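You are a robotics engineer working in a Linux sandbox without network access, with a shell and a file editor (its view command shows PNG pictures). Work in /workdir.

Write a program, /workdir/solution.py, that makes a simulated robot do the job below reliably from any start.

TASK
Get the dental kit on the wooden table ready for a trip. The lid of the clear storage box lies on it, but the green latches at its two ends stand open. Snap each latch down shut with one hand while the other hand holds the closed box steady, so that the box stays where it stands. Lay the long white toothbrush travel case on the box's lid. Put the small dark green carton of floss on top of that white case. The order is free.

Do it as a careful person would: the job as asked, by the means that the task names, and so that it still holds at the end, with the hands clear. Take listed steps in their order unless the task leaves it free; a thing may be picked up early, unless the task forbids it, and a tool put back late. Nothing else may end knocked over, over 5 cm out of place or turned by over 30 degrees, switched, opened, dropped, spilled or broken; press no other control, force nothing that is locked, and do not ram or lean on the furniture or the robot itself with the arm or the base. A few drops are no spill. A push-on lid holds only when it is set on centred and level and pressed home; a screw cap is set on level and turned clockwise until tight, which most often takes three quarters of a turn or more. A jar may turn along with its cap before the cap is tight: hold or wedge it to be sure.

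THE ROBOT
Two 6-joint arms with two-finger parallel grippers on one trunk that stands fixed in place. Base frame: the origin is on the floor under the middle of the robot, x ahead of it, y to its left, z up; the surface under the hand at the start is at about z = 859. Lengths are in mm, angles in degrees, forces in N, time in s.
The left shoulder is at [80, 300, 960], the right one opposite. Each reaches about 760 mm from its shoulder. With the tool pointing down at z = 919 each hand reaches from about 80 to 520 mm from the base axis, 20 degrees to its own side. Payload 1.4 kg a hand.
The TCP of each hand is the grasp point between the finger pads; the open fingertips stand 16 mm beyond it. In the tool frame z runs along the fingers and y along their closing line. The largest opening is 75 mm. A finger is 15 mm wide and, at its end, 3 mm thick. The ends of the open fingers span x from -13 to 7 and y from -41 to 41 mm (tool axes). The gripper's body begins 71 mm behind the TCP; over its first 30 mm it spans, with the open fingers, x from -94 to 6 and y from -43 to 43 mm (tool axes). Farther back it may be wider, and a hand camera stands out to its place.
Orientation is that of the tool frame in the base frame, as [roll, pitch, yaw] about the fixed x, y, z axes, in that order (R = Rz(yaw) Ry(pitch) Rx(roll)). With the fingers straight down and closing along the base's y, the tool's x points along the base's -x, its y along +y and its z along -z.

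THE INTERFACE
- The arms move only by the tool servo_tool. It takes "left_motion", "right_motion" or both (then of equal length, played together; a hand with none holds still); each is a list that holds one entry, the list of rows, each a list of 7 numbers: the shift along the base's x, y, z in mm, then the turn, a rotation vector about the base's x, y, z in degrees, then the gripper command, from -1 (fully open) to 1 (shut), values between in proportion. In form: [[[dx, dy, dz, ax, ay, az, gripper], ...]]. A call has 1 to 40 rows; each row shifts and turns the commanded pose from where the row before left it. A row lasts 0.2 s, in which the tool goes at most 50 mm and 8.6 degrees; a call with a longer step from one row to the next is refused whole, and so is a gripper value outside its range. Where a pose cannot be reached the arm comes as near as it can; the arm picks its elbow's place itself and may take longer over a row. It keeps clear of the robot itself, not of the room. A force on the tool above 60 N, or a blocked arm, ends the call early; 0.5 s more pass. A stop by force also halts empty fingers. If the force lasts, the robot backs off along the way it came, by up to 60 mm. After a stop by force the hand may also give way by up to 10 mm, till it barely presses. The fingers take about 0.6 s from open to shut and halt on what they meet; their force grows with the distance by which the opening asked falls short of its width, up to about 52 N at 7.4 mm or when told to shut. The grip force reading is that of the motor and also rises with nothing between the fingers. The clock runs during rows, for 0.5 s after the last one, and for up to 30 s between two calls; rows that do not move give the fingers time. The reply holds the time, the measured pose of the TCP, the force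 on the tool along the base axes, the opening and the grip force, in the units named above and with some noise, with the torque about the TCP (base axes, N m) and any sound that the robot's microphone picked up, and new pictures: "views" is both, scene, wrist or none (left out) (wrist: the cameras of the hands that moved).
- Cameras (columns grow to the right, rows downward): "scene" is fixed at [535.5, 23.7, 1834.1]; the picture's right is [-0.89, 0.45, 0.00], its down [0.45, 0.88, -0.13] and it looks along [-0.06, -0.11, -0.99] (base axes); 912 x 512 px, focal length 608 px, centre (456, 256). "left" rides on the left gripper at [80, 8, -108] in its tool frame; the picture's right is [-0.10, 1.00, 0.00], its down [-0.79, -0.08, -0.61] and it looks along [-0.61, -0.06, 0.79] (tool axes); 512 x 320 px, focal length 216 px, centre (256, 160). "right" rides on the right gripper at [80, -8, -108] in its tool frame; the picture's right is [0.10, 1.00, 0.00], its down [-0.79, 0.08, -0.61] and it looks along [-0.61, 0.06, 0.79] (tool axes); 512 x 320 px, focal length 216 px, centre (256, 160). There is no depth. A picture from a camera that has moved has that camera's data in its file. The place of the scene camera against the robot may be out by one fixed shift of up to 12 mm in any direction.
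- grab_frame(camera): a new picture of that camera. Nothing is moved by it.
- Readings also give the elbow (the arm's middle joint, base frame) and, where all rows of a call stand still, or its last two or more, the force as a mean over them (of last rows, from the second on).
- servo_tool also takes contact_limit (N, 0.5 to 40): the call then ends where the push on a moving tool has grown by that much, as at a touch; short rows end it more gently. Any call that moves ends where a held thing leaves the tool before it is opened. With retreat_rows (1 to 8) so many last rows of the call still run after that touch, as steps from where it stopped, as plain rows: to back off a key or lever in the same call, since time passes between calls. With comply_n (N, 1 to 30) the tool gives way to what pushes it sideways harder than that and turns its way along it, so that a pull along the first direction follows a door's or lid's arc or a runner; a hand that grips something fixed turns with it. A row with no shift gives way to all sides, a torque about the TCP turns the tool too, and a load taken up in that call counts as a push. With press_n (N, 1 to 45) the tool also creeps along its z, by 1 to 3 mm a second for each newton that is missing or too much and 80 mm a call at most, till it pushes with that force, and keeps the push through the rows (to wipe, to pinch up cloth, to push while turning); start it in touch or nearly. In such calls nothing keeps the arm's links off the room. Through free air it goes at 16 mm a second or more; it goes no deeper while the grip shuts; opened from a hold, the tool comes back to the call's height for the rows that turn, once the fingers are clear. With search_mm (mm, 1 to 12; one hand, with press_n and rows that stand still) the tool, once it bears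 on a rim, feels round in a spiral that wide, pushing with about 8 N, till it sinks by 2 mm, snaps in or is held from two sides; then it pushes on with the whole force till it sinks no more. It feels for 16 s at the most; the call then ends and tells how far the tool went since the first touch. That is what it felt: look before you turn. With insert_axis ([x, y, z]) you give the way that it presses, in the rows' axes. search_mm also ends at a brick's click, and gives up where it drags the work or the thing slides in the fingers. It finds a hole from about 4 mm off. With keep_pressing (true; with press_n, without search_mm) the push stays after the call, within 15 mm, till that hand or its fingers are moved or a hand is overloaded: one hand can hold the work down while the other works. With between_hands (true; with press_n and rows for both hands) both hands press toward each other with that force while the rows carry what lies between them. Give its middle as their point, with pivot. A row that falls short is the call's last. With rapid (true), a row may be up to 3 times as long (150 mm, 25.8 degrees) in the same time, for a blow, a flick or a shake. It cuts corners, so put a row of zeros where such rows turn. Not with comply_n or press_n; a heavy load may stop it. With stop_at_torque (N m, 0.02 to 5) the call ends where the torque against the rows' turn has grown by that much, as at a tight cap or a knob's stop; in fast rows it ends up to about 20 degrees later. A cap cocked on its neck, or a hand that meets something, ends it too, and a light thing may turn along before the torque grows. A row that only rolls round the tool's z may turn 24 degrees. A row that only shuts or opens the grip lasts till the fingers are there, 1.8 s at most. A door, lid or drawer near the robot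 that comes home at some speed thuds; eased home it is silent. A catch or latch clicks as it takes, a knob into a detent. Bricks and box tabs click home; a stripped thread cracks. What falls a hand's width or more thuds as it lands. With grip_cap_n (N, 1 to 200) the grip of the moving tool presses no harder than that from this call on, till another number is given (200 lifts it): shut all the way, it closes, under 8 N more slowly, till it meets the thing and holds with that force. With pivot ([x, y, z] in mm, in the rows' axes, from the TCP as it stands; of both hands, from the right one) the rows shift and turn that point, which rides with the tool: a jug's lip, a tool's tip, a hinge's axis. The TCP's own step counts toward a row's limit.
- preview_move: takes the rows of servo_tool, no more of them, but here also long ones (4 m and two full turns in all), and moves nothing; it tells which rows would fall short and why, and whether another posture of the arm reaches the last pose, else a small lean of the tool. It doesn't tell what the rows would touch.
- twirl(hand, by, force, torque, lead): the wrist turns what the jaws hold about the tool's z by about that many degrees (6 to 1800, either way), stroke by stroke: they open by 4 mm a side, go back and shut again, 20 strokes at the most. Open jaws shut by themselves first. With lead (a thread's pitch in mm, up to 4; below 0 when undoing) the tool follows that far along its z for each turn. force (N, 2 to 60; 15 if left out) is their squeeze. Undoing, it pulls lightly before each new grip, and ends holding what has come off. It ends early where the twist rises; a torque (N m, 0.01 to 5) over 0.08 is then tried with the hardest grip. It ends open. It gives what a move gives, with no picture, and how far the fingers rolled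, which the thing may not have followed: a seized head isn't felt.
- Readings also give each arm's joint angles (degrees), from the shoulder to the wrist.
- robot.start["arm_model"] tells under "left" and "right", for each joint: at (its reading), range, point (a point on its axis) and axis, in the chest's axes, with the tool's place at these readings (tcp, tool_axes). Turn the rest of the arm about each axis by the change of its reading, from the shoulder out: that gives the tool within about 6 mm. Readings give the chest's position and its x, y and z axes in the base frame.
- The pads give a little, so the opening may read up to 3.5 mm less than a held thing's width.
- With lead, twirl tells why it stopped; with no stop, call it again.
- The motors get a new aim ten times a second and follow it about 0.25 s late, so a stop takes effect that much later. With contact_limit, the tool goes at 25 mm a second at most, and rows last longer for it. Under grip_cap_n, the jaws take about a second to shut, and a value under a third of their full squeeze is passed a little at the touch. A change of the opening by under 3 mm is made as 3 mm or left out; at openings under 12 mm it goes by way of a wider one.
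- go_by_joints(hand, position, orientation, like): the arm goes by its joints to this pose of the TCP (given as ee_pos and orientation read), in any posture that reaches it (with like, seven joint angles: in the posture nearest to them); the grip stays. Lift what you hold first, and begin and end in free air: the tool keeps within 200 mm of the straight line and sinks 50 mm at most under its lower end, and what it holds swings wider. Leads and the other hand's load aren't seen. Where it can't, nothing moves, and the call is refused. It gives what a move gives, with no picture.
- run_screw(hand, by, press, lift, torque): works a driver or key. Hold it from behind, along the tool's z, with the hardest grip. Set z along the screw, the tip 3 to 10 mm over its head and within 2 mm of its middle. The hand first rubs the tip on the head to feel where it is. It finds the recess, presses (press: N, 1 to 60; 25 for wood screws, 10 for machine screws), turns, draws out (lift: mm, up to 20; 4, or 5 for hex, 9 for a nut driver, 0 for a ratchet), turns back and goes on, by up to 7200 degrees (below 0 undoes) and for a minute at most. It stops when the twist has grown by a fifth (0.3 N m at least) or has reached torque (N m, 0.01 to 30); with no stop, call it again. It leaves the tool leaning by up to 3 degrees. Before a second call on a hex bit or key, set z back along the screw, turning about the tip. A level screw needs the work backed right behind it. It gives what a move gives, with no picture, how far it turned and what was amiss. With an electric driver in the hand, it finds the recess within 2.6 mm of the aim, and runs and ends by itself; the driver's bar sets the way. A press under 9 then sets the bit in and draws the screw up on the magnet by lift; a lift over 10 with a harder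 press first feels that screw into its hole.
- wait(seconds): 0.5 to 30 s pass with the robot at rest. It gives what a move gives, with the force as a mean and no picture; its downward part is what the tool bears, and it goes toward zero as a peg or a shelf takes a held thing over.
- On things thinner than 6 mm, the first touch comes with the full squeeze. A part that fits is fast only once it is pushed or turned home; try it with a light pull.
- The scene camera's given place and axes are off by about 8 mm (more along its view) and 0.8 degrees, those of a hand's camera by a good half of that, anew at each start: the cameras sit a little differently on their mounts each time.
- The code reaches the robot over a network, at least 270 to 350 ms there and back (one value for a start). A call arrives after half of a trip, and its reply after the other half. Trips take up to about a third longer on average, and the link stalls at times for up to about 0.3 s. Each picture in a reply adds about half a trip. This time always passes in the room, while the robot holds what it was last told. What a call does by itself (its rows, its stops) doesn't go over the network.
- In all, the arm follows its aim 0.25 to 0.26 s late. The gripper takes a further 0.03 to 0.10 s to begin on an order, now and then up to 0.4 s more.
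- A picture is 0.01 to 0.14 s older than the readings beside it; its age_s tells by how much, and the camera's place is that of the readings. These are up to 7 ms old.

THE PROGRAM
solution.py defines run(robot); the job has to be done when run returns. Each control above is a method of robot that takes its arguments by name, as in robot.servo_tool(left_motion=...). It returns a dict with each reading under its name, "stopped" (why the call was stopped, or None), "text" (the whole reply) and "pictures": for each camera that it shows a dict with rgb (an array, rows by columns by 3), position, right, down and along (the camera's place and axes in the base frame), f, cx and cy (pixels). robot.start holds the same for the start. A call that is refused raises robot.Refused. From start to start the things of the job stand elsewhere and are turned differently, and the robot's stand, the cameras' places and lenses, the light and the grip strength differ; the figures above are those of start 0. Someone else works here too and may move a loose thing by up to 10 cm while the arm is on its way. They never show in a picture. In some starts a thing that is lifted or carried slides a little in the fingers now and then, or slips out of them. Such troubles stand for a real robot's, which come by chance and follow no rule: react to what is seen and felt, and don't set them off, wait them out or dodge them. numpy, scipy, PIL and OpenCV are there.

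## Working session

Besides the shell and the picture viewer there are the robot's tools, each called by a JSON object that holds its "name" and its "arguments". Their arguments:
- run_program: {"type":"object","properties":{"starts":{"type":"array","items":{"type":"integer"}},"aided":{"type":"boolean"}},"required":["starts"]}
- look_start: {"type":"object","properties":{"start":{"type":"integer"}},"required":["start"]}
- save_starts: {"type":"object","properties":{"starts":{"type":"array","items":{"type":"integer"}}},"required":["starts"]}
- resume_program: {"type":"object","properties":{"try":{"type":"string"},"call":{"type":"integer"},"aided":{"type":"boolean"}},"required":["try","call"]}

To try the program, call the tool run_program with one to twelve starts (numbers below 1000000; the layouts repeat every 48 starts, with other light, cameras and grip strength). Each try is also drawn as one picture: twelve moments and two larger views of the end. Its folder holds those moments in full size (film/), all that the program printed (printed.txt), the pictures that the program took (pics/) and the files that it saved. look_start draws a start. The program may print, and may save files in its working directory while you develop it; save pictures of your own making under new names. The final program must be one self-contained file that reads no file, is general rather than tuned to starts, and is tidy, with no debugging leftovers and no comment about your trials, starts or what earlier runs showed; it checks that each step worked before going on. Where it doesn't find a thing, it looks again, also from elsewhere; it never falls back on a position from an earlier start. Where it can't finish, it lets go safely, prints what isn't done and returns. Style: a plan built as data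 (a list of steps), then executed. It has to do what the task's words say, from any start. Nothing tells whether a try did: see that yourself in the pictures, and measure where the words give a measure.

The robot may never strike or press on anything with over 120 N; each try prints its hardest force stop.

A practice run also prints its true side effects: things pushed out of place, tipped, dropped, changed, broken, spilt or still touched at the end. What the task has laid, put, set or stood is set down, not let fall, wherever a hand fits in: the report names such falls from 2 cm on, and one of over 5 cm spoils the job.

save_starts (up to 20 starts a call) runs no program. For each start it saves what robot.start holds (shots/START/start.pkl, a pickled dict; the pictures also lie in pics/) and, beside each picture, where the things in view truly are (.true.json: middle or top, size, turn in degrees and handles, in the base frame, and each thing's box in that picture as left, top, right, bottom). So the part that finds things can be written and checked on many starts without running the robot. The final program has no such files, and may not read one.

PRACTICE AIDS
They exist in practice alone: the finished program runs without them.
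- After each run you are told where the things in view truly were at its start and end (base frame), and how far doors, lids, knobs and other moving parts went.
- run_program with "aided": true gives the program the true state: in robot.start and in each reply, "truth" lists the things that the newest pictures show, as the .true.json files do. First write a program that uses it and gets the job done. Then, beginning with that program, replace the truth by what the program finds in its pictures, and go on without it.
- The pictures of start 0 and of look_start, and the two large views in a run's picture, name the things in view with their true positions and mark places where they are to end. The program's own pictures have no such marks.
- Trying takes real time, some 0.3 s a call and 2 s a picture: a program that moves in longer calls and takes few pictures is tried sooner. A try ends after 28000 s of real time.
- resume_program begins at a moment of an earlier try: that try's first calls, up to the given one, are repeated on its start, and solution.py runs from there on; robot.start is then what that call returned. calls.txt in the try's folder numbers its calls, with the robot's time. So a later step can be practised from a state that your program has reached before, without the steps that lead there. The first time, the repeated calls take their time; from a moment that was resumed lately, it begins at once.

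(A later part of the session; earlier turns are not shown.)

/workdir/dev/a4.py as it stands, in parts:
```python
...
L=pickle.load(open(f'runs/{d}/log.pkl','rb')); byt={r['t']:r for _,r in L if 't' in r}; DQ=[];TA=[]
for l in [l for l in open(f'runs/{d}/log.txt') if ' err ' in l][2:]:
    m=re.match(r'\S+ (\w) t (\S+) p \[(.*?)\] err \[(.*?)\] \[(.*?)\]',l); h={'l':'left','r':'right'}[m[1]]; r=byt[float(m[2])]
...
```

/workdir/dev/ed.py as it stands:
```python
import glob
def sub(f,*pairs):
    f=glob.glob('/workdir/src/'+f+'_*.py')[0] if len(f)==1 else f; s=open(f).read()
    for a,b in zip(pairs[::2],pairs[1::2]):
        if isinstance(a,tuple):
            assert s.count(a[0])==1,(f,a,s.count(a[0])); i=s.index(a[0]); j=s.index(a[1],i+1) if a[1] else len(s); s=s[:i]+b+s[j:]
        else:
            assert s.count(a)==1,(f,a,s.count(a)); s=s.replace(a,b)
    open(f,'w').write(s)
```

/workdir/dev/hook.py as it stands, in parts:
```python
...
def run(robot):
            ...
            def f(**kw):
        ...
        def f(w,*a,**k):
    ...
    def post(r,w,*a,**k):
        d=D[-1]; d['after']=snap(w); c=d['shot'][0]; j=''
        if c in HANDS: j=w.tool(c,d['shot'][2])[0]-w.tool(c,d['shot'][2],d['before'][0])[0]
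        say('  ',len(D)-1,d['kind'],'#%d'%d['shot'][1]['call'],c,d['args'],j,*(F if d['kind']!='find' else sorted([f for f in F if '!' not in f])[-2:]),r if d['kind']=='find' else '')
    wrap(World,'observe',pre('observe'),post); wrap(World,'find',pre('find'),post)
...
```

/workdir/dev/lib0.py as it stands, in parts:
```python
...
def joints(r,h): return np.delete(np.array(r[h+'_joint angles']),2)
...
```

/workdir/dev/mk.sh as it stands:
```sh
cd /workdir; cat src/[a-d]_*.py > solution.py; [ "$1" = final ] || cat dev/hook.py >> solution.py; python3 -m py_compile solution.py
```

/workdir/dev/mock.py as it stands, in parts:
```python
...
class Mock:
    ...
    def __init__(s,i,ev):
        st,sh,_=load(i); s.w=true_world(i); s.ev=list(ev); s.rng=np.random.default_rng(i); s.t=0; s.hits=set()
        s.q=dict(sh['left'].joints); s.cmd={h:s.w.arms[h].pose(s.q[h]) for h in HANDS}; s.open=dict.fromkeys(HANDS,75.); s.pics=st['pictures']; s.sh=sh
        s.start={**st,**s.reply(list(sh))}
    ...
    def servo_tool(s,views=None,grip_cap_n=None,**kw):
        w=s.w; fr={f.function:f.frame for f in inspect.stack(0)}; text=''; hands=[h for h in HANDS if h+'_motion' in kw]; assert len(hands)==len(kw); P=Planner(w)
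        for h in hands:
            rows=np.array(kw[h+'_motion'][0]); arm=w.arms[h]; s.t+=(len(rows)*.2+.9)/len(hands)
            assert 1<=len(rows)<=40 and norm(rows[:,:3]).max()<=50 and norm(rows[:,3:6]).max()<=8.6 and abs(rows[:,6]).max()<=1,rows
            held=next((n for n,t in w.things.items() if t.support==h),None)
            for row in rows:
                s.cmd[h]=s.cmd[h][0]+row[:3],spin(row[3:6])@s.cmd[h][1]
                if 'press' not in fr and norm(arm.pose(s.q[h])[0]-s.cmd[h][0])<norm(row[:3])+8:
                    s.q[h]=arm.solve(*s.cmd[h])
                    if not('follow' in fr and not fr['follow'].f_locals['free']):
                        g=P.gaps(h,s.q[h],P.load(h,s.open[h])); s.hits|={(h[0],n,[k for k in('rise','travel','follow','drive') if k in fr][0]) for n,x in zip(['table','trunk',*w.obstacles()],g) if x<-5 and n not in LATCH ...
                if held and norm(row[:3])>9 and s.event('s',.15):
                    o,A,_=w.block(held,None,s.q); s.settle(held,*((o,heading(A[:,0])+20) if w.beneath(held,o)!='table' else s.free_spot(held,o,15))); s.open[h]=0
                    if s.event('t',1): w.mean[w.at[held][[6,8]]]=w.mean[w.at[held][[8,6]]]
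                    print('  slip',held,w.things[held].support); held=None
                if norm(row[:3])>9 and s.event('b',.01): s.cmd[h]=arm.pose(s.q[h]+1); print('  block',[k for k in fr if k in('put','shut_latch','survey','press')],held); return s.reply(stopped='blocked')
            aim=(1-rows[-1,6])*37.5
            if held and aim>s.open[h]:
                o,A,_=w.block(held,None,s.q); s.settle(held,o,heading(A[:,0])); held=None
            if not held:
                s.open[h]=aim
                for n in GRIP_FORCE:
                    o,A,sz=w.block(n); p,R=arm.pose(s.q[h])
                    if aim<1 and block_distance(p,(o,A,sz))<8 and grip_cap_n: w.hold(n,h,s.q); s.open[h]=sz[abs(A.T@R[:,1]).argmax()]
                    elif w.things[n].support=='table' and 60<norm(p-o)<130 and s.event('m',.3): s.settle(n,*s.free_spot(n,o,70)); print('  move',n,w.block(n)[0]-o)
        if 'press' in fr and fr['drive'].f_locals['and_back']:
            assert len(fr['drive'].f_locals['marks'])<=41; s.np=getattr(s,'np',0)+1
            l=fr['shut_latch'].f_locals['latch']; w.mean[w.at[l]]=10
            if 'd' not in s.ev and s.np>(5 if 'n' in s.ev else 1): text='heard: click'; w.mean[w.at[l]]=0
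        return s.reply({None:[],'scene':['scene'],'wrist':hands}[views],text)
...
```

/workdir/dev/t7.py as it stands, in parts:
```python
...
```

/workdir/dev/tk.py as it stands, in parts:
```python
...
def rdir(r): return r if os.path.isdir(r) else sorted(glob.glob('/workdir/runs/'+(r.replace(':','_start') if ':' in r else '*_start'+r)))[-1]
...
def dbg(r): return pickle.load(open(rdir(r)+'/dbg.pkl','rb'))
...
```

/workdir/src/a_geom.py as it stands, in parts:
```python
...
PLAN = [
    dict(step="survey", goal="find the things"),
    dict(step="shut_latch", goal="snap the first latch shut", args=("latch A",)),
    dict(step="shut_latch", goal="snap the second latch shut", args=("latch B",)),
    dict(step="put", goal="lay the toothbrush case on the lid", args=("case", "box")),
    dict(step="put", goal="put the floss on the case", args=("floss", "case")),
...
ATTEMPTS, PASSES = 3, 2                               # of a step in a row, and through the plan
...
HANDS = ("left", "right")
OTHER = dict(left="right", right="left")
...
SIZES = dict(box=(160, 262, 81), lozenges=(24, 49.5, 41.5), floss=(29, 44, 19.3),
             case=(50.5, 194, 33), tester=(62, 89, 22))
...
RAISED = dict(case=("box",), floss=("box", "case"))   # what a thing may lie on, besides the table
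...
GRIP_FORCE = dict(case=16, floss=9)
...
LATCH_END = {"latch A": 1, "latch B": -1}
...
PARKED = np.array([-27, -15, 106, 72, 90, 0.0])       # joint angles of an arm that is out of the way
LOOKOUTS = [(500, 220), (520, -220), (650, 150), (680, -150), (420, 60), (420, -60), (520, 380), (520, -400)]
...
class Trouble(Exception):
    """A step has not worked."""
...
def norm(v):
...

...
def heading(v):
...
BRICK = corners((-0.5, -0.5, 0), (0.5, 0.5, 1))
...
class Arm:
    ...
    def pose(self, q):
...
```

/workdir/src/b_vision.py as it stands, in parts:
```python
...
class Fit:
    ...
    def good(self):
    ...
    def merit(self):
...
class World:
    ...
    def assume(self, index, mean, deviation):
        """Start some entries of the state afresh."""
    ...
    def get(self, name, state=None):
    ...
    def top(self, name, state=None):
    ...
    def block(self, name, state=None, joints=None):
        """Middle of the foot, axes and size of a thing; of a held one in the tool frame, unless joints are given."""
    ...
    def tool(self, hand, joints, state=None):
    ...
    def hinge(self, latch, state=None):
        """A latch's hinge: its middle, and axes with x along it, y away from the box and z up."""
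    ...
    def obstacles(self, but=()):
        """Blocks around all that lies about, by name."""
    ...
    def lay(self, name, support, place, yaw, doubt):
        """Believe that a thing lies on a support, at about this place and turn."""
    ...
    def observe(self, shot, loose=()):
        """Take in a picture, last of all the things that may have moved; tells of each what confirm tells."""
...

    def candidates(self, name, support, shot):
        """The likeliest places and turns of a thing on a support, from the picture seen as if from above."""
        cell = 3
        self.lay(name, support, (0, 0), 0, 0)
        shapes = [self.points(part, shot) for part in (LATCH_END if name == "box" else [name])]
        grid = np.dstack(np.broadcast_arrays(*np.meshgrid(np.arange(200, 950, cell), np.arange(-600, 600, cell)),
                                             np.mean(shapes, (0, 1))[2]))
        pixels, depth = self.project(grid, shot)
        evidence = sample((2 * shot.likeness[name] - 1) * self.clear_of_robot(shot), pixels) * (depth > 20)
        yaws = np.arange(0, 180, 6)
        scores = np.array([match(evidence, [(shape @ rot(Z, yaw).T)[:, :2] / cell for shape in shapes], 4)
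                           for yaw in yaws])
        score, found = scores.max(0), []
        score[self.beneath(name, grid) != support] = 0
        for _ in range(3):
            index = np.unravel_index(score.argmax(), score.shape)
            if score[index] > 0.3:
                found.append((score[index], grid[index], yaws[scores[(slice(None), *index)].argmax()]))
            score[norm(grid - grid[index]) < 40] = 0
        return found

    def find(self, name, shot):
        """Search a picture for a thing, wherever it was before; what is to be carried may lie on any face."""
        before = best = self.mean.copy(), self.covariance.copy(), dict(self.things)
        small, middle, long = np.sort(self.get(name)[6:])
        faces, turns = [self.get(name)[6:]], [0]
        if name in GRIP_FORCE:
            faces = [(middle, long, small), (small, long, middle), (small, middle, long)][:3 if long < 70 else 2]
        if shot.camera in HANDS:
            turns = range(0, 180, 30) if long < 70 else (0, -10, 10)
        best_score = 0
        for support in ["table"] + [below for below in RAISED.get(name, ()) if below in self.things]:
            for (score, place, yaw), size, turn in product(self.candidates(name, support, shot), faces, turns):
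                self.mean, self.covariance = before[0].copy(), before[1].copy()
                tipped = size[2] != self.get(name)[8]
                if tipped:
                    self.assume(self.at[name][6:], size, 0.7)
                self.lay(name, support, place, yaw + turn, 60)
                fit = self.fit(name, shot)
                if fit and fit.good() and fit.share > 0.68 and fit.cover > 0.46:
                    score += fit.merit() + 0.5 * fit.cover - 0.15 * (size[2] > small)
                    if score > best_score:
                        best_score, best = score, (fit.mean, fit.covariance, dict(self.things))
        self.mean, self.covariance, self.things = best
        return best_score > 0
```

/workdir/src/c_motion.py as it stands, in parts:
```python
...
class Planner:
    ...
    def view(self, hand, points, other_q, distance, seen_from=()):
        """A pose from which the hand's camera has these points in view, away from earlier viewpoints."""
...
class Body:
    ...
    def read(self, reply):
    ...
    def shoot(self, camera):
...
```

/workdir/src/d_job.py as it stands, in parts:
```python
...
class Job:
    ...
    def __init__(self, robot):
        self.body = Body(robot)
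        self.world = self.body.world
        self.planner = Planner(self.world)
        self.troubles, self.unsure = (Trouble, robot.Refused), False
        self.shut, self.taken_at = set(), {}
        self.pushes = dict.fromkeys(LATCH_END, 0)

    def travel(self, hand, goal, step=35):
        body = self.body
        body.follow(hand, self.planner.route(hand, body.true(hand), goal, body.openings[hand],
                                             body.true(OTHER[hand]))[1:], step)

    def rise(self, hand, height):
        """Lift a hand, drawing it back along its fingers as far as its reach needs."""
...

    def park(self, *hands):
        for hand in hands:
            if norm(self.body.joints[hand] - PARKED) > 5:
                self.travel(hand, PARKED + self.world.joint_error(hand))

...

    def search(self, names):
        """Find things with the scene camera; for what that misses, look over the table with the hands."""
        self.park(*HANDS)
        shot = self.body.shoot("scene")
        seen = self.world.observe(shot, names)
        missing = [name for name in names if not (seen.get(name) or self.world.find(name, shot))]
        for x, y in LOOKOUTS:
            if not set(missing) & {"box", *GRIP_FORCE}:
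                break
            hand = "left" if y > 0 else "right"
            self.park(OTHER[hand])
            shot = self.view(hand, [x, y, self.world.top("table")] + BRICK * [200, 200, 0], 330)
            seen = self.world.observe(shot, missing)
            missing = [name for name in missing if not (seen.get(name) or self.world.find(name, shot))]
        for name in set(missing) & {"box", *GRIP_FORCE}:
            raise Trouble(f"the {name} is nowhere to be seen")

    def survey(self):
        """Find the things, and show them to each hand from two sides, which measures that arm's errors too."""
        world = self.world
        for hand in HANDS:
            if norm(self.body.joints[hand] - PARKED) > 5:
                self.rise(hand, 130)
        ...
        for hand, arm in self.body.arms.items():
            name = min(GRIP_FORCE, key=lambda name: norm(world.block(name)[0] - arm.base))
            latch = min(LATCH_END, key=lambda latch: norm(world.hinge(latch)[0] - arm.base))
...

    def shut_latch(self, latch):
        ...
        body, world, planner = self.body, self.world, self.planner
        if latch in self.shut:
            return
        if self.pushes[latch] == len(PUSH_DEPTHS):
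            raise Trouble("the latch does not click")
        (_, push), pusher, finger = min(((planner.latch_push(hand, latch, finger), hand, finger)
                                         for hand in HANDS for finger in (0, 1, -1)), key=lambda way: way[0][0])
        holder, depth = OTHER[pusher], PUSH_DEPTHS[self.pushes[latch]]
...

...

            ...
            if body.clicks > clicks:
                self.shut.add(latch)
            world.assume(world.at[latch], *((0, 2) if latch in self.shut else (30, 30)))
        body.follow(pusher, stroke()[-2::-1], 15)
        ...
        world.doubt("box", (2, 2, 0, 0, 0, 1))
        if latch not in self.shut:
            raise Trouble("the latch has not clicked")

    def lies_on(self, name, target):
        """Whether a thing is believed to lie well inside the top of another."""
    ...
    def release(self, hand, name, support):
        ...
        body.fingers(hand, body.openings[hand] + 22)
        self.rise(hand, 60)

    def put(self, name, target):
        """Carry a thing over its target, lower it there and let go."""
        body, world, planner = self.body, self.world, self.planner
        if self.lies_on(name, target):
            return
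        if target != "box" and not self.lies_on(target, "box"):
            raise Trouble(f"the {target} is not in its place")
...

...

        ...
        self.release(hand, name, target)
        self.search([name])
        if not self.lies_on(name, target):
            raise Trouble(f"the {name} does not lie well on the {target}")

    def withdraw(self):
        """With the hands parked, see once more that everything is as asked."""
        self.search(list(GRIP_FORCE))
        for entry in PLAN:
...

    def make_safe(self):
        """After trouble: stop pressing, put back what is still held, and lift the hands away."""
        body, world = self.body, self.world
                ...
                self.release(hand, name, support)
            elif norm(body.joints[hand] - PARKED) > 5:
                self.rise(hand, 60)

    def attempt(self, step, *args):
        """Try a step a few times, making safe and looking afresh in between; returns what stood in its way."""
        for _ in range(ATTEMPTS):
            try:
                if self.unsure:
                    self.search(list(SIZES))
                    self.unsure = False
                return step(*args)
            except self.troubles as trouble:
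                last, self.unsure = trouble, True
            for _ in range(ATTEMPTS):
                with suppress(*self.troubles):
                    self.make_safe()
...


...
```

```bash
cd /workdir/dev && python3 - <<'E'
from ed import sub
sub('b',('''    def find(self, name, shot):''',''),'''    def variants(self, name):
        """Other ways in which a thing may be now: a handicap, and what to assume."""
        if name == "box":
            index = np.concatenate([self.at[latch] for latch in LATCH_END])
            return [(0.1, (index, angles, 20)) for angles in product((10, 80), repeat=2)]
        small, middle, long = np.sort(self.get(name)[6:])
        faces = [(middle, long, small), (small, long, middle), (small, middle, long)][:3 if long < 70 else 2]
        return [(0.15 if size[2] > small else -0.1, (self.at[name][6:], size, 0.7)) for size in faces
                if name in GRIP_FORCE and size[2] != self.get(name)[8]]

    def find(self, name, shot):
        """Search a picture for a thing, wherever and however it lay before."""
        before = best = self.mean.copy(), self.covariance.copy(), dict(self.things)
        last_yaw = heading(self.block(name)[1][:, 0]) if name in self.things else 0
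        variants, turns, best_score = [(0, ([], 0, 0))] + self.variants(name), [0], 0
        if shot.camera in HANDS:
            turns = range(0, 180, 30) if max(SIZES[name]) < 70 else (0, -10, 10)
        for support in ["table"] + [below for below in RAISED.get(name, ()) if below in self.obstacles()]:
            self.mean, self.covariance = before[0].copy(), before[1].copy()
            candidates = self.candidates(name, support, shot, last_yaw + np.arange(-90, 90, 6))
            for (score, place, yaw), (handicap, assumed), turn in product(candidates, variants, turns):
                self.mean, self.covariance = before[0].copy(), before[1].copy()
                self.assume(*assumed)
                self.lay(name, support, place, yaw + turn, 60)
                fit = self.fit(name, shot)
                if fit and fit.good() and fit.share > 0.68 and fit.cover > 0.46:
                    score += fit.merit() + 0.5 * fit.cover - handicap
                    if score > best_score:
                        best_score, best = score, (fit.mean, fit.covariance, dict(self.things))
        self.mean, self.covariance, self.things = best
        return best_score > 0
''','def candidates(self, name, support, shot):','def candidates(self, name, support, shot, yaws):','''        yaws = np.arange(0, 180, 6)
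''','')
sub('d',('''        self.troubles, self.unsure''','''    def travel'''),'''        self.troubles = Trouble, robot.Refused
        self.done, self.unseen, self.taken_at = set(), set(SIZES), {}
        self.pushes, self.lookouts = dict.fromkeys(LATCH_END, 0), iter(LOOKOUTS * ATTEMPTS)

''',
('''    def search(self''','''            name = min(GRIP_FORCE'''),'''    def search(self, *needed):
        """See all things with the scene camera; for a needed one that it misses, look over the table with the hands."""
        def take_in(shot):
            seen = self.world.observe(shot, self.unseen)
            self.unseen -= {name for name in SIZES if name in self.unseen and (seen.get(name) or self.world.find(name, shot))}

        self.park(*HANDS)
        self.unseen = set(SIZES)
        take_in(self.body.shoot("scene"))
        while self.unseen.intersection(needed):
            spot = next(self.lookouts, None)
            if not spot:
                raise Trouble(f"the {min(self.unseen.intersection(needed))} is nowhere to be seen")
            hand = "left" if spot[1] > 0 else "right"
            self.park(OTHER[hand])
            take_in(self.view(hand, [*spot, self.world.top("table")] + BRICK * [200, 200, 0], 330))

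    def need(self, *names):
        if self.unseen.intersection(names):
            self.search(*names)

    def survey(self):
        """Find the things, and show them to each hand from two sides, which measures that arm's errors too."""
        world = self.world
        for hand in HANDS:
            if not self.parked(hand):
                self.rise(hand, 130)
        self.search("box", *GRIP_FORCE)
        for hand, arm in self.body.arms.items():
''',
'''    def park(self, *hands):
        for hand in hands:
            if norm(self.body.joints[hand] - PARKED) > 5:
''','''    def parked(self, hand):
        return norm(self.body.joints[hand] - PARKED) < 5

    def park(self, *hands):
        for hand in hands:
            if not self.parked(hand):
''',
'''            elif norm(body.joints[hand] - PARKED) > 5:
''','''            elif not self.parked(hand):
''',
'''        if latch in self.shut:
            return
''','''        if latch in self.done:
            return
''',
'''            raise Trouble("the latch does not click")
''','''            raise Trouble("the latch does not click")
        self.need("box")
''','self.shut.add(latch)','self.done.add(latch)','if latch in self.shut else','if latch in self.done else','if latch not in self.shut:','if latch not in self.done:',
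'''        if self.lies_on(name, target):
            return
''','''        self.need(name, target)
        if name in self.done and self.lies_on(name, target):
            return
''',
'''        self.search([name])
''','''        self.done.add(name)
        self.search(name, target)
''',
('''        self.search(list(GRIP_FORCE))''','''    def make_safe'''),'''        self.search("box", *GRIP_FORCE)
        self.park(*HANDS)
        for entry in PLAN:
            args = entry.get("args")
            if entry["step"] == "put" and not self.lies_on(*args):
                raise Trouble("the {} is not on the {}".format(*args))
            if entry["step"] == "shut_latch" and self.world.get(*args)[0] > 35:
                self.done.discard(*args)
                raise Trouble("a latch stands open")

''',
('''            try:
                if self.unsure:''','''            for _ in range(ATTEMPTS):
                with'''),'''            try:
                return step(*args)
            except self.troubles as trouble:
                last, self.unseen = trouble, set(SIZES)
''',
'''                self.rise(hand, 60)

    def attempt''','''                self.rise(hand, 60)
        self.park(*HANDS)

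    def attempt''','and lift the hands away.','and take the hands away.')
sub('mock.py',"l=fr['shut_latch'].f_locals['latch'];","p=w.tool(fr['shut_latch'].f_locals['pusher'],s.q)[0]; l=min(LATCH_END,key=lambda l:norm(w.hinge(l)[0]-p));",
"if 'press' not in fr and norm(arm.pose(s.q[h])[0]-s.cmd[h][0])<norm(row[:3])+8:","""if 'press' in fr: s.pressed.add(h)
                elif norm(arm.pose(s.q[h])[0]-s.cmd[h][0])<12 or not row[:6].any(): s.pressed.discard(h)
                if h not in s.pressed:""","s.hits=set()","s.hits=set(); s.pressed=set()","if x<-5 and","if x<-12 and")
sub('hook.py',"sorted([f for f in F if '!' not in f])[-2:]","sorted([f for f in F if '!' not in f],key=lambda f:int(f[3:].split('/')[0]))[-2:]")
E
sh mk.sh; (timeout 280 python3 mock.py 9 0:ms 5:bb > /tmp/a.txt 2>&1 & timeout 280 python3 mock.py 3:sst 13:mmb 14:sss > /tmp/b.txt 2>&1; wait); tail -n 16 /tmp/a.txt /tmp/b.txt | cut -c1-400
```

```text
==> /tmp/a.txt <==
== 9
  | [0.0, 0.0] | ('box', array([ 5., -1.])) | ('case', array([-0.,  1.])) |  | t196 cpu26
== 0:ms
  slip case table
  move case [-18.1  21.8   0. ]
  | [0.0, 0.0] | ('box', array([ 9., -8.])) | ('case', array([-0., -2.])) |  | t213 cpu28 | the case is not squarely between the fingers #56
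== 5:bb
  block ['press', 'shut_latch'] None
  block [] None
  | [0.0, 0.0] | ('box', array([ 5., -2.])) | ('case', array([-0., -4.])) |  | t233 cpu29 | a move ended early (blocked) #28 | a move ended early (blocked) #35

==> /tmp/b.txt <==
== 3:sst
  slip case table
  slip case box
  | [0.0, 0.0] | ('box', array([6., 9.])) | ('case', array([-0.,  3.])) |  | t253 cpu37 | the case is not squarely between the fingers #56 | the case is not squarely between the fingers #72
== 13:mmb
  block ['press', 'shut_latch'] None
  move floss [-33.4  34.7   0. ]
  move floss [-45.7  39.8   0. ]
  | [0.0, 0.0] | ('box', array([3., 6.])) | ('case', array([ 0., -3.])) |  | t251 cpu35 | a move ended early (blocked) #29
== 14:sss
  slip case table
  slip case table
  slip case table
  | [0.0, 0.0] | ('box', array([9., 7.])) | ('case', array([-1.,  2.])) |  | t314 cpu39 | the case is not squarely between the fingers #56 | the case is not squarely between the fingers #72 | the case is not squarely between the fingers #86 | the case is not in its place #91 | the case is not in its place #93 | the case is not in its place #95
```

{"name": "run_program", "arguments": {"starts": [9,13,26,11], "aided": true}}

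```text
start 9: the program ran to its end; ended at 480 s after 180 calls; force stops 0; side effects: none; picture: runs/014_start9/film.png
truly, at the start (base frame, mm): clear storage box middle [516.0, 36.0, 892.0], turned -123.0 degrees; clear box front latch middle [400.0, 117.0, 939.0], turned to 90.0 degrees (shut 0.0, open 90.0); clear box back latch middle [638.0, -36.0, 939.0], turned to 90.0 degrees (shut 0.0, open 90.0); toothbrush travel case middle [494.0, -182.0, 873.0], turned 72.0 degrees; clear box lid middle [516.0, 36.0, 932.0], turned -123.0 degrees; mint floss pack middle [579.0, 294.0, 866.0], turned 3.0 degrees; throat lozenges pack middle [564.0, 248.0, 877.0], turned 179.0 degrees; guest towel middle [593.0, -449.0, 857.0], its own corners [[340.0, -286.0, 857.0], [327.0, -577.0, 860.0], [829.0, -603.0, 857.0], [842.0, -311.0, 858.0]], 100% lying open; whitening strips box middle [449.0, 61.0, 876.0], turned -123.0 degrees; toothbrush middle [542.0, 55.0, 899.0], turned -123.0 degrees; floss picks box middle [549.0, 14.0, 876.0], turned -123.0 degrees; battery tester button middle [733.0, -165.0, 877.0], slid to -0.0 (shut 0.0, open 2.0); rechargeable battery middle [732.0, 155.0, 867.0], turned -95.0 degrees; cotton scarf middle [617.0, 600.0, 857.0], its own corners [[369.0, 860.0, 857.0], [364.0, 363.0, 859.0], [863.0, 345.0, 857.0], [868.0, 842.0, 858.0]], 100% lying open; rechargeable battery middle [731.0, 124.0, 867.0], turned -91.0 degrees; battery tester middle [750.0, -153.0, 868.0], turned -99.0 degrees
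truly, at the end (base frame, mm): clear storage box middle [516.0, 36.0, 892.0], turned -123.0 degrees; clear box front latch middle [400.0, 117.0, 939.0], turned to 90.0 degrees (shut 0.0, open 90.0); clear box back latch middle [630.0, -33.0, 920.0], turned to -0.0 degrees (shut 0.0, open 90.0); toothbrush travel case middle [519.0, 39.0, 955.0], turned 75.0 degrees; clear box lid middle [516.0, 36.0, 932.0], turned -123.0 degrees; mint floss pack middle [520.0, 38.0, 981.0], turned -16.0 degrees; throat lozenges pack middle [564.0, 248.0, 877.0], turned 179.0 degrees; guest towel middle [593.0, -449.0, 857.0], its own corners [[340.0, -286.0, 857.0], [327.0, -577.0, 860.0], [829.0, -603.0, 857.0], [842.0, -311.0, 858.0]], 100% lying open; whitening strips box middle [449.0, 61.0, 876.0], turned -123.0 degrees; cotton scarf middle [617.0, 600.0, 857.0], its own corners [[369.0, 860.0, 857.0], [364.0, 363.0, 859.0], [863.0, 345.0, 857.0], [868.0, 842.0, 858.0]], 100% lying open
truly, parts that move: clear box front latch turns from 0 (shut) to 90 (open) degrees: 90 at the start, 90 to 90 on the way, 90 at the end; clear box back latch turns from 0 (shut) to 90 (open) degrees: 90 at the start, -0 to 90 on the way, -0 at the end; battery tester button slides from 0 (shut) to 2 (open) mm: -0 at the start, -0 to -0 on the way, -0 at the end
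Not done: snap the first latch shut (a move ended early (out of reach))
Not done: take the hands clear and check the result (a latch stands open)

start 13: the program ran to its end; ended at 509 s after 184 calls; force stops 0; side effects: none; picture: runs/014_start13/film.png
truly, at the start (base frame, mm): clear storage box middle [501.0, -56.0, 902.0], turned 100.0 degrees; clear box front latch middle [642.0, -37.0, 949.0], turned to 90.0 degrees (shut 0.0, open 90.0); clear box back latch middle [362.0, -85.0, 949.0], turned to 90.0 degrees (shut 0.0, open 90.0); toothbrush travel case middle [535.0, -270.0, 883.0], turned -103.0 degrees; clear box lid middle [501.0, -56.0, 942.0], turned 100.0 degrees; mint floss pack middle [535.0, 159.0, 876.0], turned 104.0 degrees; throat lozenges pack middle [564.0, 209.0, 887.0], turned 174.0 degrees; toothbrush middle [494.0, -88.0, 909.0], turned 100.0 degrees; floss picks box middle [462.0, -63.0, 886.0], turned 100.0 degrees; guest towel middle [565.0, -534.0, 867.0], its own corners [[327.0, -350.0, 867.0], [289.0, -639.0, 870.0], [786.0, -708.0, 867.0], [825.0, -419.0, 868.0]], 100% lying open; cotton scarf middle [681.0, 509.0, 867.0], its own corners [[456.0, 789.0, 867.0], [408.0, 295.0, 869.0], [904.0, 233.0, 867.0], [952.0, 727.0, 868.0]], 100% lying open; whitening strips box middle [568.0, -30.0, 886.0], turned 100.0 degrees; battery tester button middle [729.0, -264.0, 887.0], slid to -0.0 (shut 0.0, open 2.0); rechargeable battery middle [756.0, 55.0, 877.0], turned -100.0 degrees; battery tester middle [747.0, -253.0, 878.0], turned -104.0 degrees; rechargeable battery middle [753.0, 24.0, 877.0], turned -96.0 degrees
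truly, at the end (base frame, mm): clear storage box middle [494.0, -53.0, 902.0], turned 103.0 degrees; clear box front latch middle [625.0, -29.0, 930.0], turned to 0.0 degrees (shut 0.0, open 90.0); clear box back latch middle [365.0, -87.0, 930.0], turned to -0.0 degrees (shut 0.0, open 90.0); toothbrush travel case middle [486.0, -59.0, 965.0], turned -77.0 degrees; clear box lid middle [494.0, -53.0, 942.0], turned 103.0 degrees; mint floss pack middle [483.0, -58.0, 991.0], turned 25.0 degrees; guest towel middle [565.0, -534.0, 867.0], its own corners [[327.0, -350.0, 867.0], [289.0, -639.0, 870.0], [786.0, -708.0, 867.0], [825.0, -419.0, 868.0]], 100% lying open; throat lozenges pack middle [564.0, 209.0, 887.0], turned 174.0 degrees; toothbrush middle [489.0, -85.0, 909.0], turned 103.0 degrees; floss picks box middle [455.0, -62.0, 886.0], turned 103.0 degrees
truly, parts that move: clear box front latch turns from 0 (shut) to 90 (open) degrees: 90 at the start, -0 to 90 on the way, 0 at the end; clear box back latch turns from 0 (shut) to 90 (open) degrees: 90 at the start, -0 to 90 on the way, -0 at the end; battery tester button slides from 0 (shut) to 2 (open) mm: -0 at the start, -0 to -0 on the way, -0 at the end

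start 26: the program ran to its end; ended at 519 s after 204 calls; force stops 0; side effects: kit picks was pushed out of place; kit box was pushed out of place; kit box was dropped, not set down; kit box/cap was dropped, not set down; picture: runs/014_start26/film.png
truly, at the start (base frame, mm): clear storage box middle [546.0, 24.0, 892.0], turned 97.0 degrees; clear box front latch middle [687.0, 36.0, 939.0], turned to 90.0 degrees (shut 0.0, open 90.0); clear box back latch middle [406.0, 2.0, 939.0], turned to 90.0 degrees (shut 0.0, open 90.0); toothbrush travel case middle [459.0, -179.0, 873.0], turned 129.0 degrees; clear box lid middle [546.0, 24.0, 933.0], turned 97.0 degrees; mint floss pack middle [627.0, 249.0, 867.0], turned -115.0 degrees; throat lozenges pack middle [631.0, 168.0, 879.0], turned 176.0 degrees; floss picks box middle [506.0, 19.0, 876.0], turned 97.0 degrees; whitening strips box middle [613.0, 47.0, 876.0], turned 97.0 degrees; toothbrush middle [537.0, -7.0, 900.0], turned 97.0 degrees; guest towel middle [627.0, -493.0, 858.0], its own corners [[383.0, -318.0, 858.0], [355.0, -608.0, 860.0], [855.0, -659.0, 858.0], [882.0, -369.0, 859.0]], 100% lying open; cotton scarf middle [704.0, 553.0, 858.0], its own corners [[469.0, 825.0, 858.0], [439.0, 330.0, 859.0], [937.0, 286.0, 858.0], [967.0, 781.0, 858.0]], 100% lying open; rechargeable battery middle [796.0, 102.0, 868.0], turned -98.0 degrees
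truly, at the end (base frame, mm): clear storage box middle [227.0, 331.0, 32.0], turned -169.0 degrees; clear box front latch middle [207.0, 468.0, 64.0], turned to 27.8 degrees (shut 0.0, open 90.0); clear box back latch middle [259.0, 193.0, 79.0], turned to 89.8 degrees (shut 0.0, open 90.0); toothbrush travel case middle [459.0, -179.0, 873.0], turned 129.0 degrees; clear box lid middle [227.0, 331.0, 73.0], turned -169.0 degrees; mint floss pack middle [627.0, 249.0, 867.0], turned -115.0 degrees; guest towel middle [627.0, -493.0, 858.0], its own corners [[383.0, -318.0, 858.0], [355.0, -608.0, 860.0], [855.0, -659.0, 858.0], [882.0, -369.0, 859.0]], 100% lying open
truly, parts that move: clear box front latch turns from 0 (shut) to 90 (open) degrees: 90 at the start, -0 to 90 on the way, 27.8 at the end; clear box back latch turns from 0 (shut) to 90 (open) degrees: 90 at the start, 88.5 to 90 on the way, 89.8 at the end; battery tester button slides from 0 (shut) to 2 (open) mm: -0 at the start, -0 to -0 on the way, -0 at the end
Not done: find the things (the box is nowhere to be seen)
Not done: snap the second latch shut (the box is nowhere to be seen)
Not done: lay the toothbrush case on the lid (the box is nowhere to be seen)
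Not done: put the floss on the case (the case is not in its place)
Not done: take the hands clear and check the result (the box is nowhere to be seen)

start 11: the program ran to its end; ended at 250 s after 97 calls; force stops 0; side effects: none; picture: runs/014_start11/film.png
truly, at the start (base frame, mm): clear storage box middle [523.0, -49.0, 885.0], turned -100.0 degrees; clear box front latch middle [384.0, -19.0, 932.0], turned to 90.0 degrees (shut 0.0, open 90.0); clear box back latch middle [663.0, -70.0, 932.0], turned to 90.0 degrees (shut 0.0, open 90.0); toothbrush travel case middle [573.0, -217.0, 866.0], turned 101.0 degrees; clear box lid middle [523.0, -49.0, 926.0], turned -100.0 degrees; mint floss pack middle [475.0, 166.0, 860.0], turned -115.0 degrees; throat lozenges pack middle [569.0, 205.0, 870.0], turned 179.0 degrees; whitening strips box middle [451.0, -51.0, 869.0], turned -100.0 degrees; floss picks box middle [562.0, -56.0, 869.0], turned -100.0 degrees; toothbrush middle [540.0, -22.0, 893.0], turned -100.0 degrees; cotton scarf middle [656.0, 515.0, 851.0], its own corners [[404.0, 771.0, 851.0], [406.0, 275.0, 853.0], [906.0, 263.0, 851.0], [904.0, 760.0, 851.0]], 100% lying open; guest towel middle [647.0, -534.0, 851.0], its own corners [[391.0, -375.0, 851.0], [383.0, -666.0, 854.0], [884.0, -685.0, 851.0], [893.0, -394.0, 852.0]], 100% lying open; battery tester button middle [783.0, -249.0, 870.0], slid to -0.0 (shut 0.0, open 2.0); battery tester middle [800.0, -236.0, 861.0], turned -99.0 degrees; rechargeable battery middle [775.0, -84.0, 861.0], turned -87.0 degrees; rechargeable battery middle [777.0, 71.0, 861.0], turned -95.0 degrees
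truly, at the end (base frame, mm): clear storage box middle [523.0, -51.0, 885.0], turned -100.0 degrees; clear box front latch middle [393.0, -22.0, 914.0], turned to -0.0 degrees (shut 0.0, open 90.0); clear box back latch middle [655.0, -70.0, 914.0], turned to -0.0 degrees (shut 0.0, open 90.0); toothbrush travel case middle [518.0, -40.0, 948.0], turned 82.0 degrees; clear box lid middle [523.0, -51.0, 926.0], turned -100.0 degrees; mint floss pack middle [516.0, -42.0, 974.0], turned -161.0 degrees; throat lozenges pack middle [569.0, 205.0, 870.0], turned 179.0 degrees; whitening strips box middle [452.0, -53.0, 869.0], turned -100.0 degrees; guest towel middle [647.0, -534.0, 851.0], its own corners [[391.0, -375.0, 851.0], [383.0, -666.0, 854.0], [884.0, -685.0, 851.0], [893.0, -394.0, 852.0]], 100% lying open
truly, parts that move: clear box front latch turns from 0 (shut) to 90 (open) degrees: 90 at the start, 0 to 90 on the way, -0 at the end; clear box back latch turns from 0 (shut) to 90 (open) degrees: 90 at the start, -0 to 90 on the way, -0 at the end; battery tester button slides from 0 (shut) to 2 (open) mm: -0 at the start, -0 to -0 on the way, -0 at the end
```

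```bash
cd /workdir/dev && cat > rep.py <<'E'
from tk import *
import re
for r in sys.argv[1:]:
    d=rdir(r); L=open(d+'/log.txt').read().split('\n'); o=[]
    for l in L:
        if 'ended early' in l: continue
        if l.startswith(('TROUBLE','END','   #')) or 'Error' in l:
            l=re.sub(r"None |approached as far as the arm can: row \d+ |TROUBLE |[\[\]'\"]|heard: |; the commanded pose.*",'',l.strip()); o.append(l[:130])
    print('==',d[14:],*o[:12],sep=' | ')
E
python3 rep.py 014:9 014:13 014:26 014:11; tr -s ' ' < ../runs/014_start26/log.txt | cut -c1-150 | sed -n '/shut_latch/,$p' | grep -v "plan\|#.*None\|search\|make_safe" | head -40
```

```text
== | 014_start9 | #20 left hand out of reach, (row 12: the arm would meet the other arm; short by 4.0 mm and 1.0 degrees) | #32 left hand out of reach, (row 12: the arm would meet the other arm; short by 4.0 mm and 1.0 degrees) | #44 left hand out of reach, (row 12: the arm would meet the other arm; short by 4.0 mm and 1.0 degrees) | #64 click | a latch stands open #121 | a latch stands open #123 | a latch stands open #125 | #142 left hand out of reach, (row 12: the arm would meet the other arm; short by 7.0 mm and 1.0 degrees) | #154 left hand out of reach, (row 12: the arm would meet the other arm; short by 4.0 mm and 1.0 degrees) | #166 left hand out of reach, (row 13: the arm would meet the other arm; short by 24.0 mm and 4.0 degrees) | a latch stands open #174 | a latch stands open #176
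== | 014_start13 | #32 click | the latch has not clicked #33 | the box is not seen where it was #50 | #73 click | the latch has not clicked #74 | #93 click | a latch stands open #150 | a latch stands open #152 | a latch stands open #154 | #179 click | END #184 cpu 52
== | 014_start26 | the latch has not clicked #33 | #35 click | #52 click | #58 click | the box is not seen where it was #59 | #74 click | the box is not seen where it was #75 | #78 click, click | #89 click | the box is not seen where it was #90 | #93 stopped in row 16 (left hand): the held thing left the tool | the case cannot be reached #145
== | 014_start11 | #28 click | #44 click | END #97 cpu 37
shut_latch ('latch A',) #15 cpu 5
 13 observe #19 left [['box']] [ 0.9 0.4 -2.7] fi 92/79/0 bo 88/84/16 bo 89/85/1 
 14 observe #21 right [] [ 2.7 -0.2 -5.4] bo 73/95/7 lo 97/87/3 fl 96/81/0 
 go right #22 err [ 0.4 -0.9 -0.4] F [4.7 3.7 2.3]
 go left #25 err [-0.2 -0.4 0.4] F [-0.8 1.6 0.1]
 15 observe #26 left [['box']] [0.9 0.4 1.1] fi 95/78/0 bo 59/87/3 bo!57/92/0 
 go left #27 err [-1.2 -2.6 -4.9] F [ 8. -1.1 -1.7]
TROUBLE the latch has not clicked #33
shut_latch ('latch A',) #38 cpu 10
 16 observe #39 scene [{'box', 'floss', 'lozenges', 'tester', 'case'}] bo!89/93/45 bo 97/93/5 lo 64/86/1 lo 82/85/0 fl 100/90/0 fl 100/91/0 ca 91/91/0
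 17 observe #43 left [['box']] [ 1. 2.2 -0.8] fi 96/87/0 bo 91/96/11 bo 93/96/3 te!33/71/4 
 18 observe #45 right [] [-0.2 1.5 0.2] bo 98/95/3 fl 95/80/0 
 go right #46 err [-0.1 -1.7 -2.6] F [4.7 4.6 1.1]
 go left #49 err [1.3 2.5 6.7] F [ 0.1 -0.2 0.9]
 19 observe #50 left [['box']] [-0.3 -0.6 -1.2] fi 96/88/0 bo 82/94/1 bo 84/93/0 
 go left #51 err [-2.3 -4.6 -2.2] F [ 7.3 -1.9 -0.3]
shut_latch ('latch B',) #54 cpu 15
 20 observe #59 left [['box']] [3. 3.8 1.1] bo!5/0/1 bo!4/1/0 ca 91/80/2 
 21 find #59 left ['box'] [0. 0. 0.] False
TROUBLE the box is not seen where it was #59
shut_latch ('latch B',) #62 cpu 21
 22 observe #63 scene [{'box', 'floss', 'lozenges', 'tester', 'case'}] bo!4/0/1 bo!6/0/0 lo!32/80/0 lo 68/84/0 fl 100/90/0 fl 100/90/0 ca 98/92/0 ca 9
 23 find #63 scene ['box'] False
 24 observe #65 left [{'box'}] [ 0.8 -2.5 1.5] bo!20/0/2 bo!36/0/2 fl!55/49/1 te 59/70/0 
 25 find #65 left ['box'] [0. 0. 0.] False
 26 observe #68 right [{'box'}] [ 0.9 -1.1 2.5] bo!0/0/0 bo!0/0/0 ca 93/94/1 
 27 find #68 right ['box'] [0. 0. 0.] False
 28 observe #71 left [{'box'}] [ 1. 2.1 -0.4] bo!14/0/1 bo!23/0/1 lo!46/28/0 fl 82/67/1 
 29 find #71 left ['box'] [-0. 0.1 0. ] bo 69/56/2 bo 71/56/2 True
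 30 observe #75 left [['box']] [-2.3 -4.8 -2.7] bo!4/20/3 bo!44/67/5 lo!30/14/2 fl!0/1/0 te 64/72/3 
 31 find #75 left ['box'] [0. 0. 0.] False
TROUBLE the box is not seen where it was #75
shut_latch ('latch B',) #78 cpu 31
 32 observe #80 scene [{'box', 'floss', 'lozenges', 'tester', 'case'}] bo!9/0/1 bo!9/0/0 lo 68/83/0 lo 70/84/0 fl 100/90/0 fl 100/90/0 ca 98/93/0 ca 9
 33 find #80 scene ['box'] False
 34 observe #83 right [{'box'}] [-0. 1. 0.2] te 81/70/0 
 35 find #83 right ['box'] [0. 0. 0.] False
 36 observe #86 left [{'box'}] [-0.4 2. -1.5] bo!50/15/5 bo 84/42/5 lo 95/86/5 ca!46/71/5 te 66/66/0 
 37 observe #90 left [['box']] [-3.1 -2.3 1. ] bo!25/0/0 bo!9/0/1 lo 89/81/7 fl!17/0/0 te 71/85/3 
 38 find #90 left ['box'] [0. 0. 0.] False
```

View /workdir/runs/014_start26/film.png

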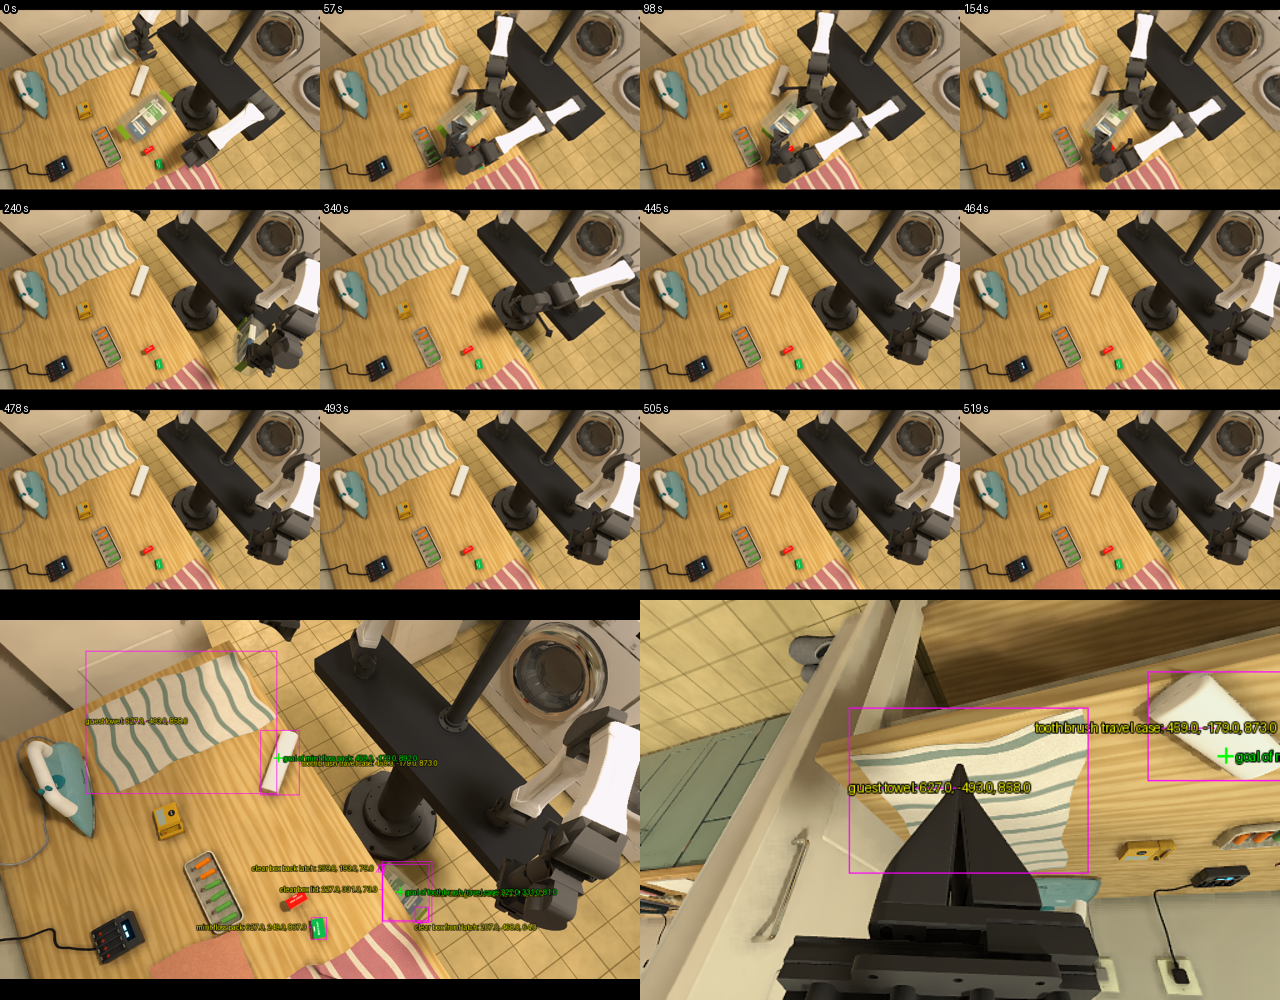

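```bash
cd /workdir/dev && python3 t7.py 014:26 25 35 | sed 's/dq [^]]*\]//g' | cut -c1-150; echo;  python3 t7.py 014:26 49 58 | sed 's/dq [^]]*\]//g' | cut -c1-150; python3 - <<'E'
from tk import *
print([(n,r['left_gripper_width']) for n,kw,r in dbg('014:26')[1][50:60]])
E
python3 show.py 2 1.2 after 014:26/13,15,19,20
```

```text
#25 t65.1 l 4 pos [ 661 73 1013] off [ 0 -1 -6] 1deg  F [-1 2 0]  
#26 t66.2 l 1 pos [ 661 73 1013] off [ 0 -1 -6] 1deg  F [-2 1 2]  
#27 t71.9 l 23 pos [658 72 950] off [0 2 7] 1deg  F [ 8 -1 -2]  
#28 t76.3 l 18 pos [657 72 946] off [ 2 1 11] 1deg  F [16 -1 -2] | r 18 pos [487 32 949] off [-42 -24 -72] 16deg  F [-3 -4 11]  
#29 t81.5 l 22 pos [656 72 948] off [3 1 9] 1deg  F [10 -2 -1] | r 22 pos [487 31 949] off [-41 -24 -71] 16deg  F [-1 -2 13]  
#30 t86.8 l 22 pos [655 71 946] off [ 4 2 11] 2deg  F [-6 1 -1] | r 22 pos [486 32 950] off [-40 -24 -72] 16deg  F [-1 -3 12]  
#31 t92.0 l 22 pos [655 71 946] off [ 3 2 11] 1deg  F [-12 1 -1] | r 22 pos [486 31 949] off [-40 -24 -72] 16deg  F [ 3 2 14]  
#32 t95.5 l 11 pos [664 100 973] off [-11 -1 50] 6deg  F [-4 -2 -8]  
#33 t98.5 r 11 pos [487 35 996] off [ 3 -2 -2] 0deg  F [-4 -5 -3]  
#34 t100.7 l 7 pos [664 106 983] off [-3 -2 2] 1deg  F [-2 0 -1] | r 7 pos [487 36 997] off [ 0 -1 -2] 0deg  F [1 0 1]  
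#35 t102.5 l 5 pos [ 650 142 1028] off [-2 1 8] 1deg  F [-2 -1 -0]  ['heard: click']

#49 t143.8 l 5 pos [ 655 107 1024] off [ 1 -3 -9] 1deg  F [ 0 -0 1]  
#50 t144.8 l 1 pos [ 655 107 1024] off [ 1 -3 -9] 1deg  F [ 0 -0 1]  
#51 t149.0 l 15 pos [652 101 957] off [2 3 7] 1deg  F [ 7 -2 -0]  
#52 t153.8 l 20 pos [640 98 951] off [14 5 13] 6deg  F [-14 -0 -2] | r 20 pos [478 38 949] off [-41 -28 -71] 16deg  F [-4 -3 10]  ['heard: click']
#53 t156.7 l 10 pos [650 128 979] off [-6 -0 36] 5deg  F [ 4 -0 -5]  
#54 t159.7 r 11 pos [483 38 999] off [ 1 -0 -5] 1deg  F [-5 -4 -2]  
#55 t170.1 r 25 pos [ 260 -402 1028] off [-3 1 -1] 1deg  F [ 3 -0 2]  
#56 t172.1 l 4 pos [ 644 128 1001] off [ 0 -0 15] 3deg  F [ 3 -1 -1]  
#57 t173.8 r 4 pos [ 260 -402 1028] off [-3 1 -1] 1deg  F [ 2 -1 0]  
#58 t180.3 l 26 pos [ 395 -4 1011] off [ 9 2 22] 6deg  F [ 3 -3 -1]  ['heard: click']
[(51, 75.0), (52, 75.0), (53, 75.0), (54, 75.0), (55, 75.0), (56, 30.8), (57, 30.8), (58, 26.9), (59, 26.9), (60, 26.9)]
```

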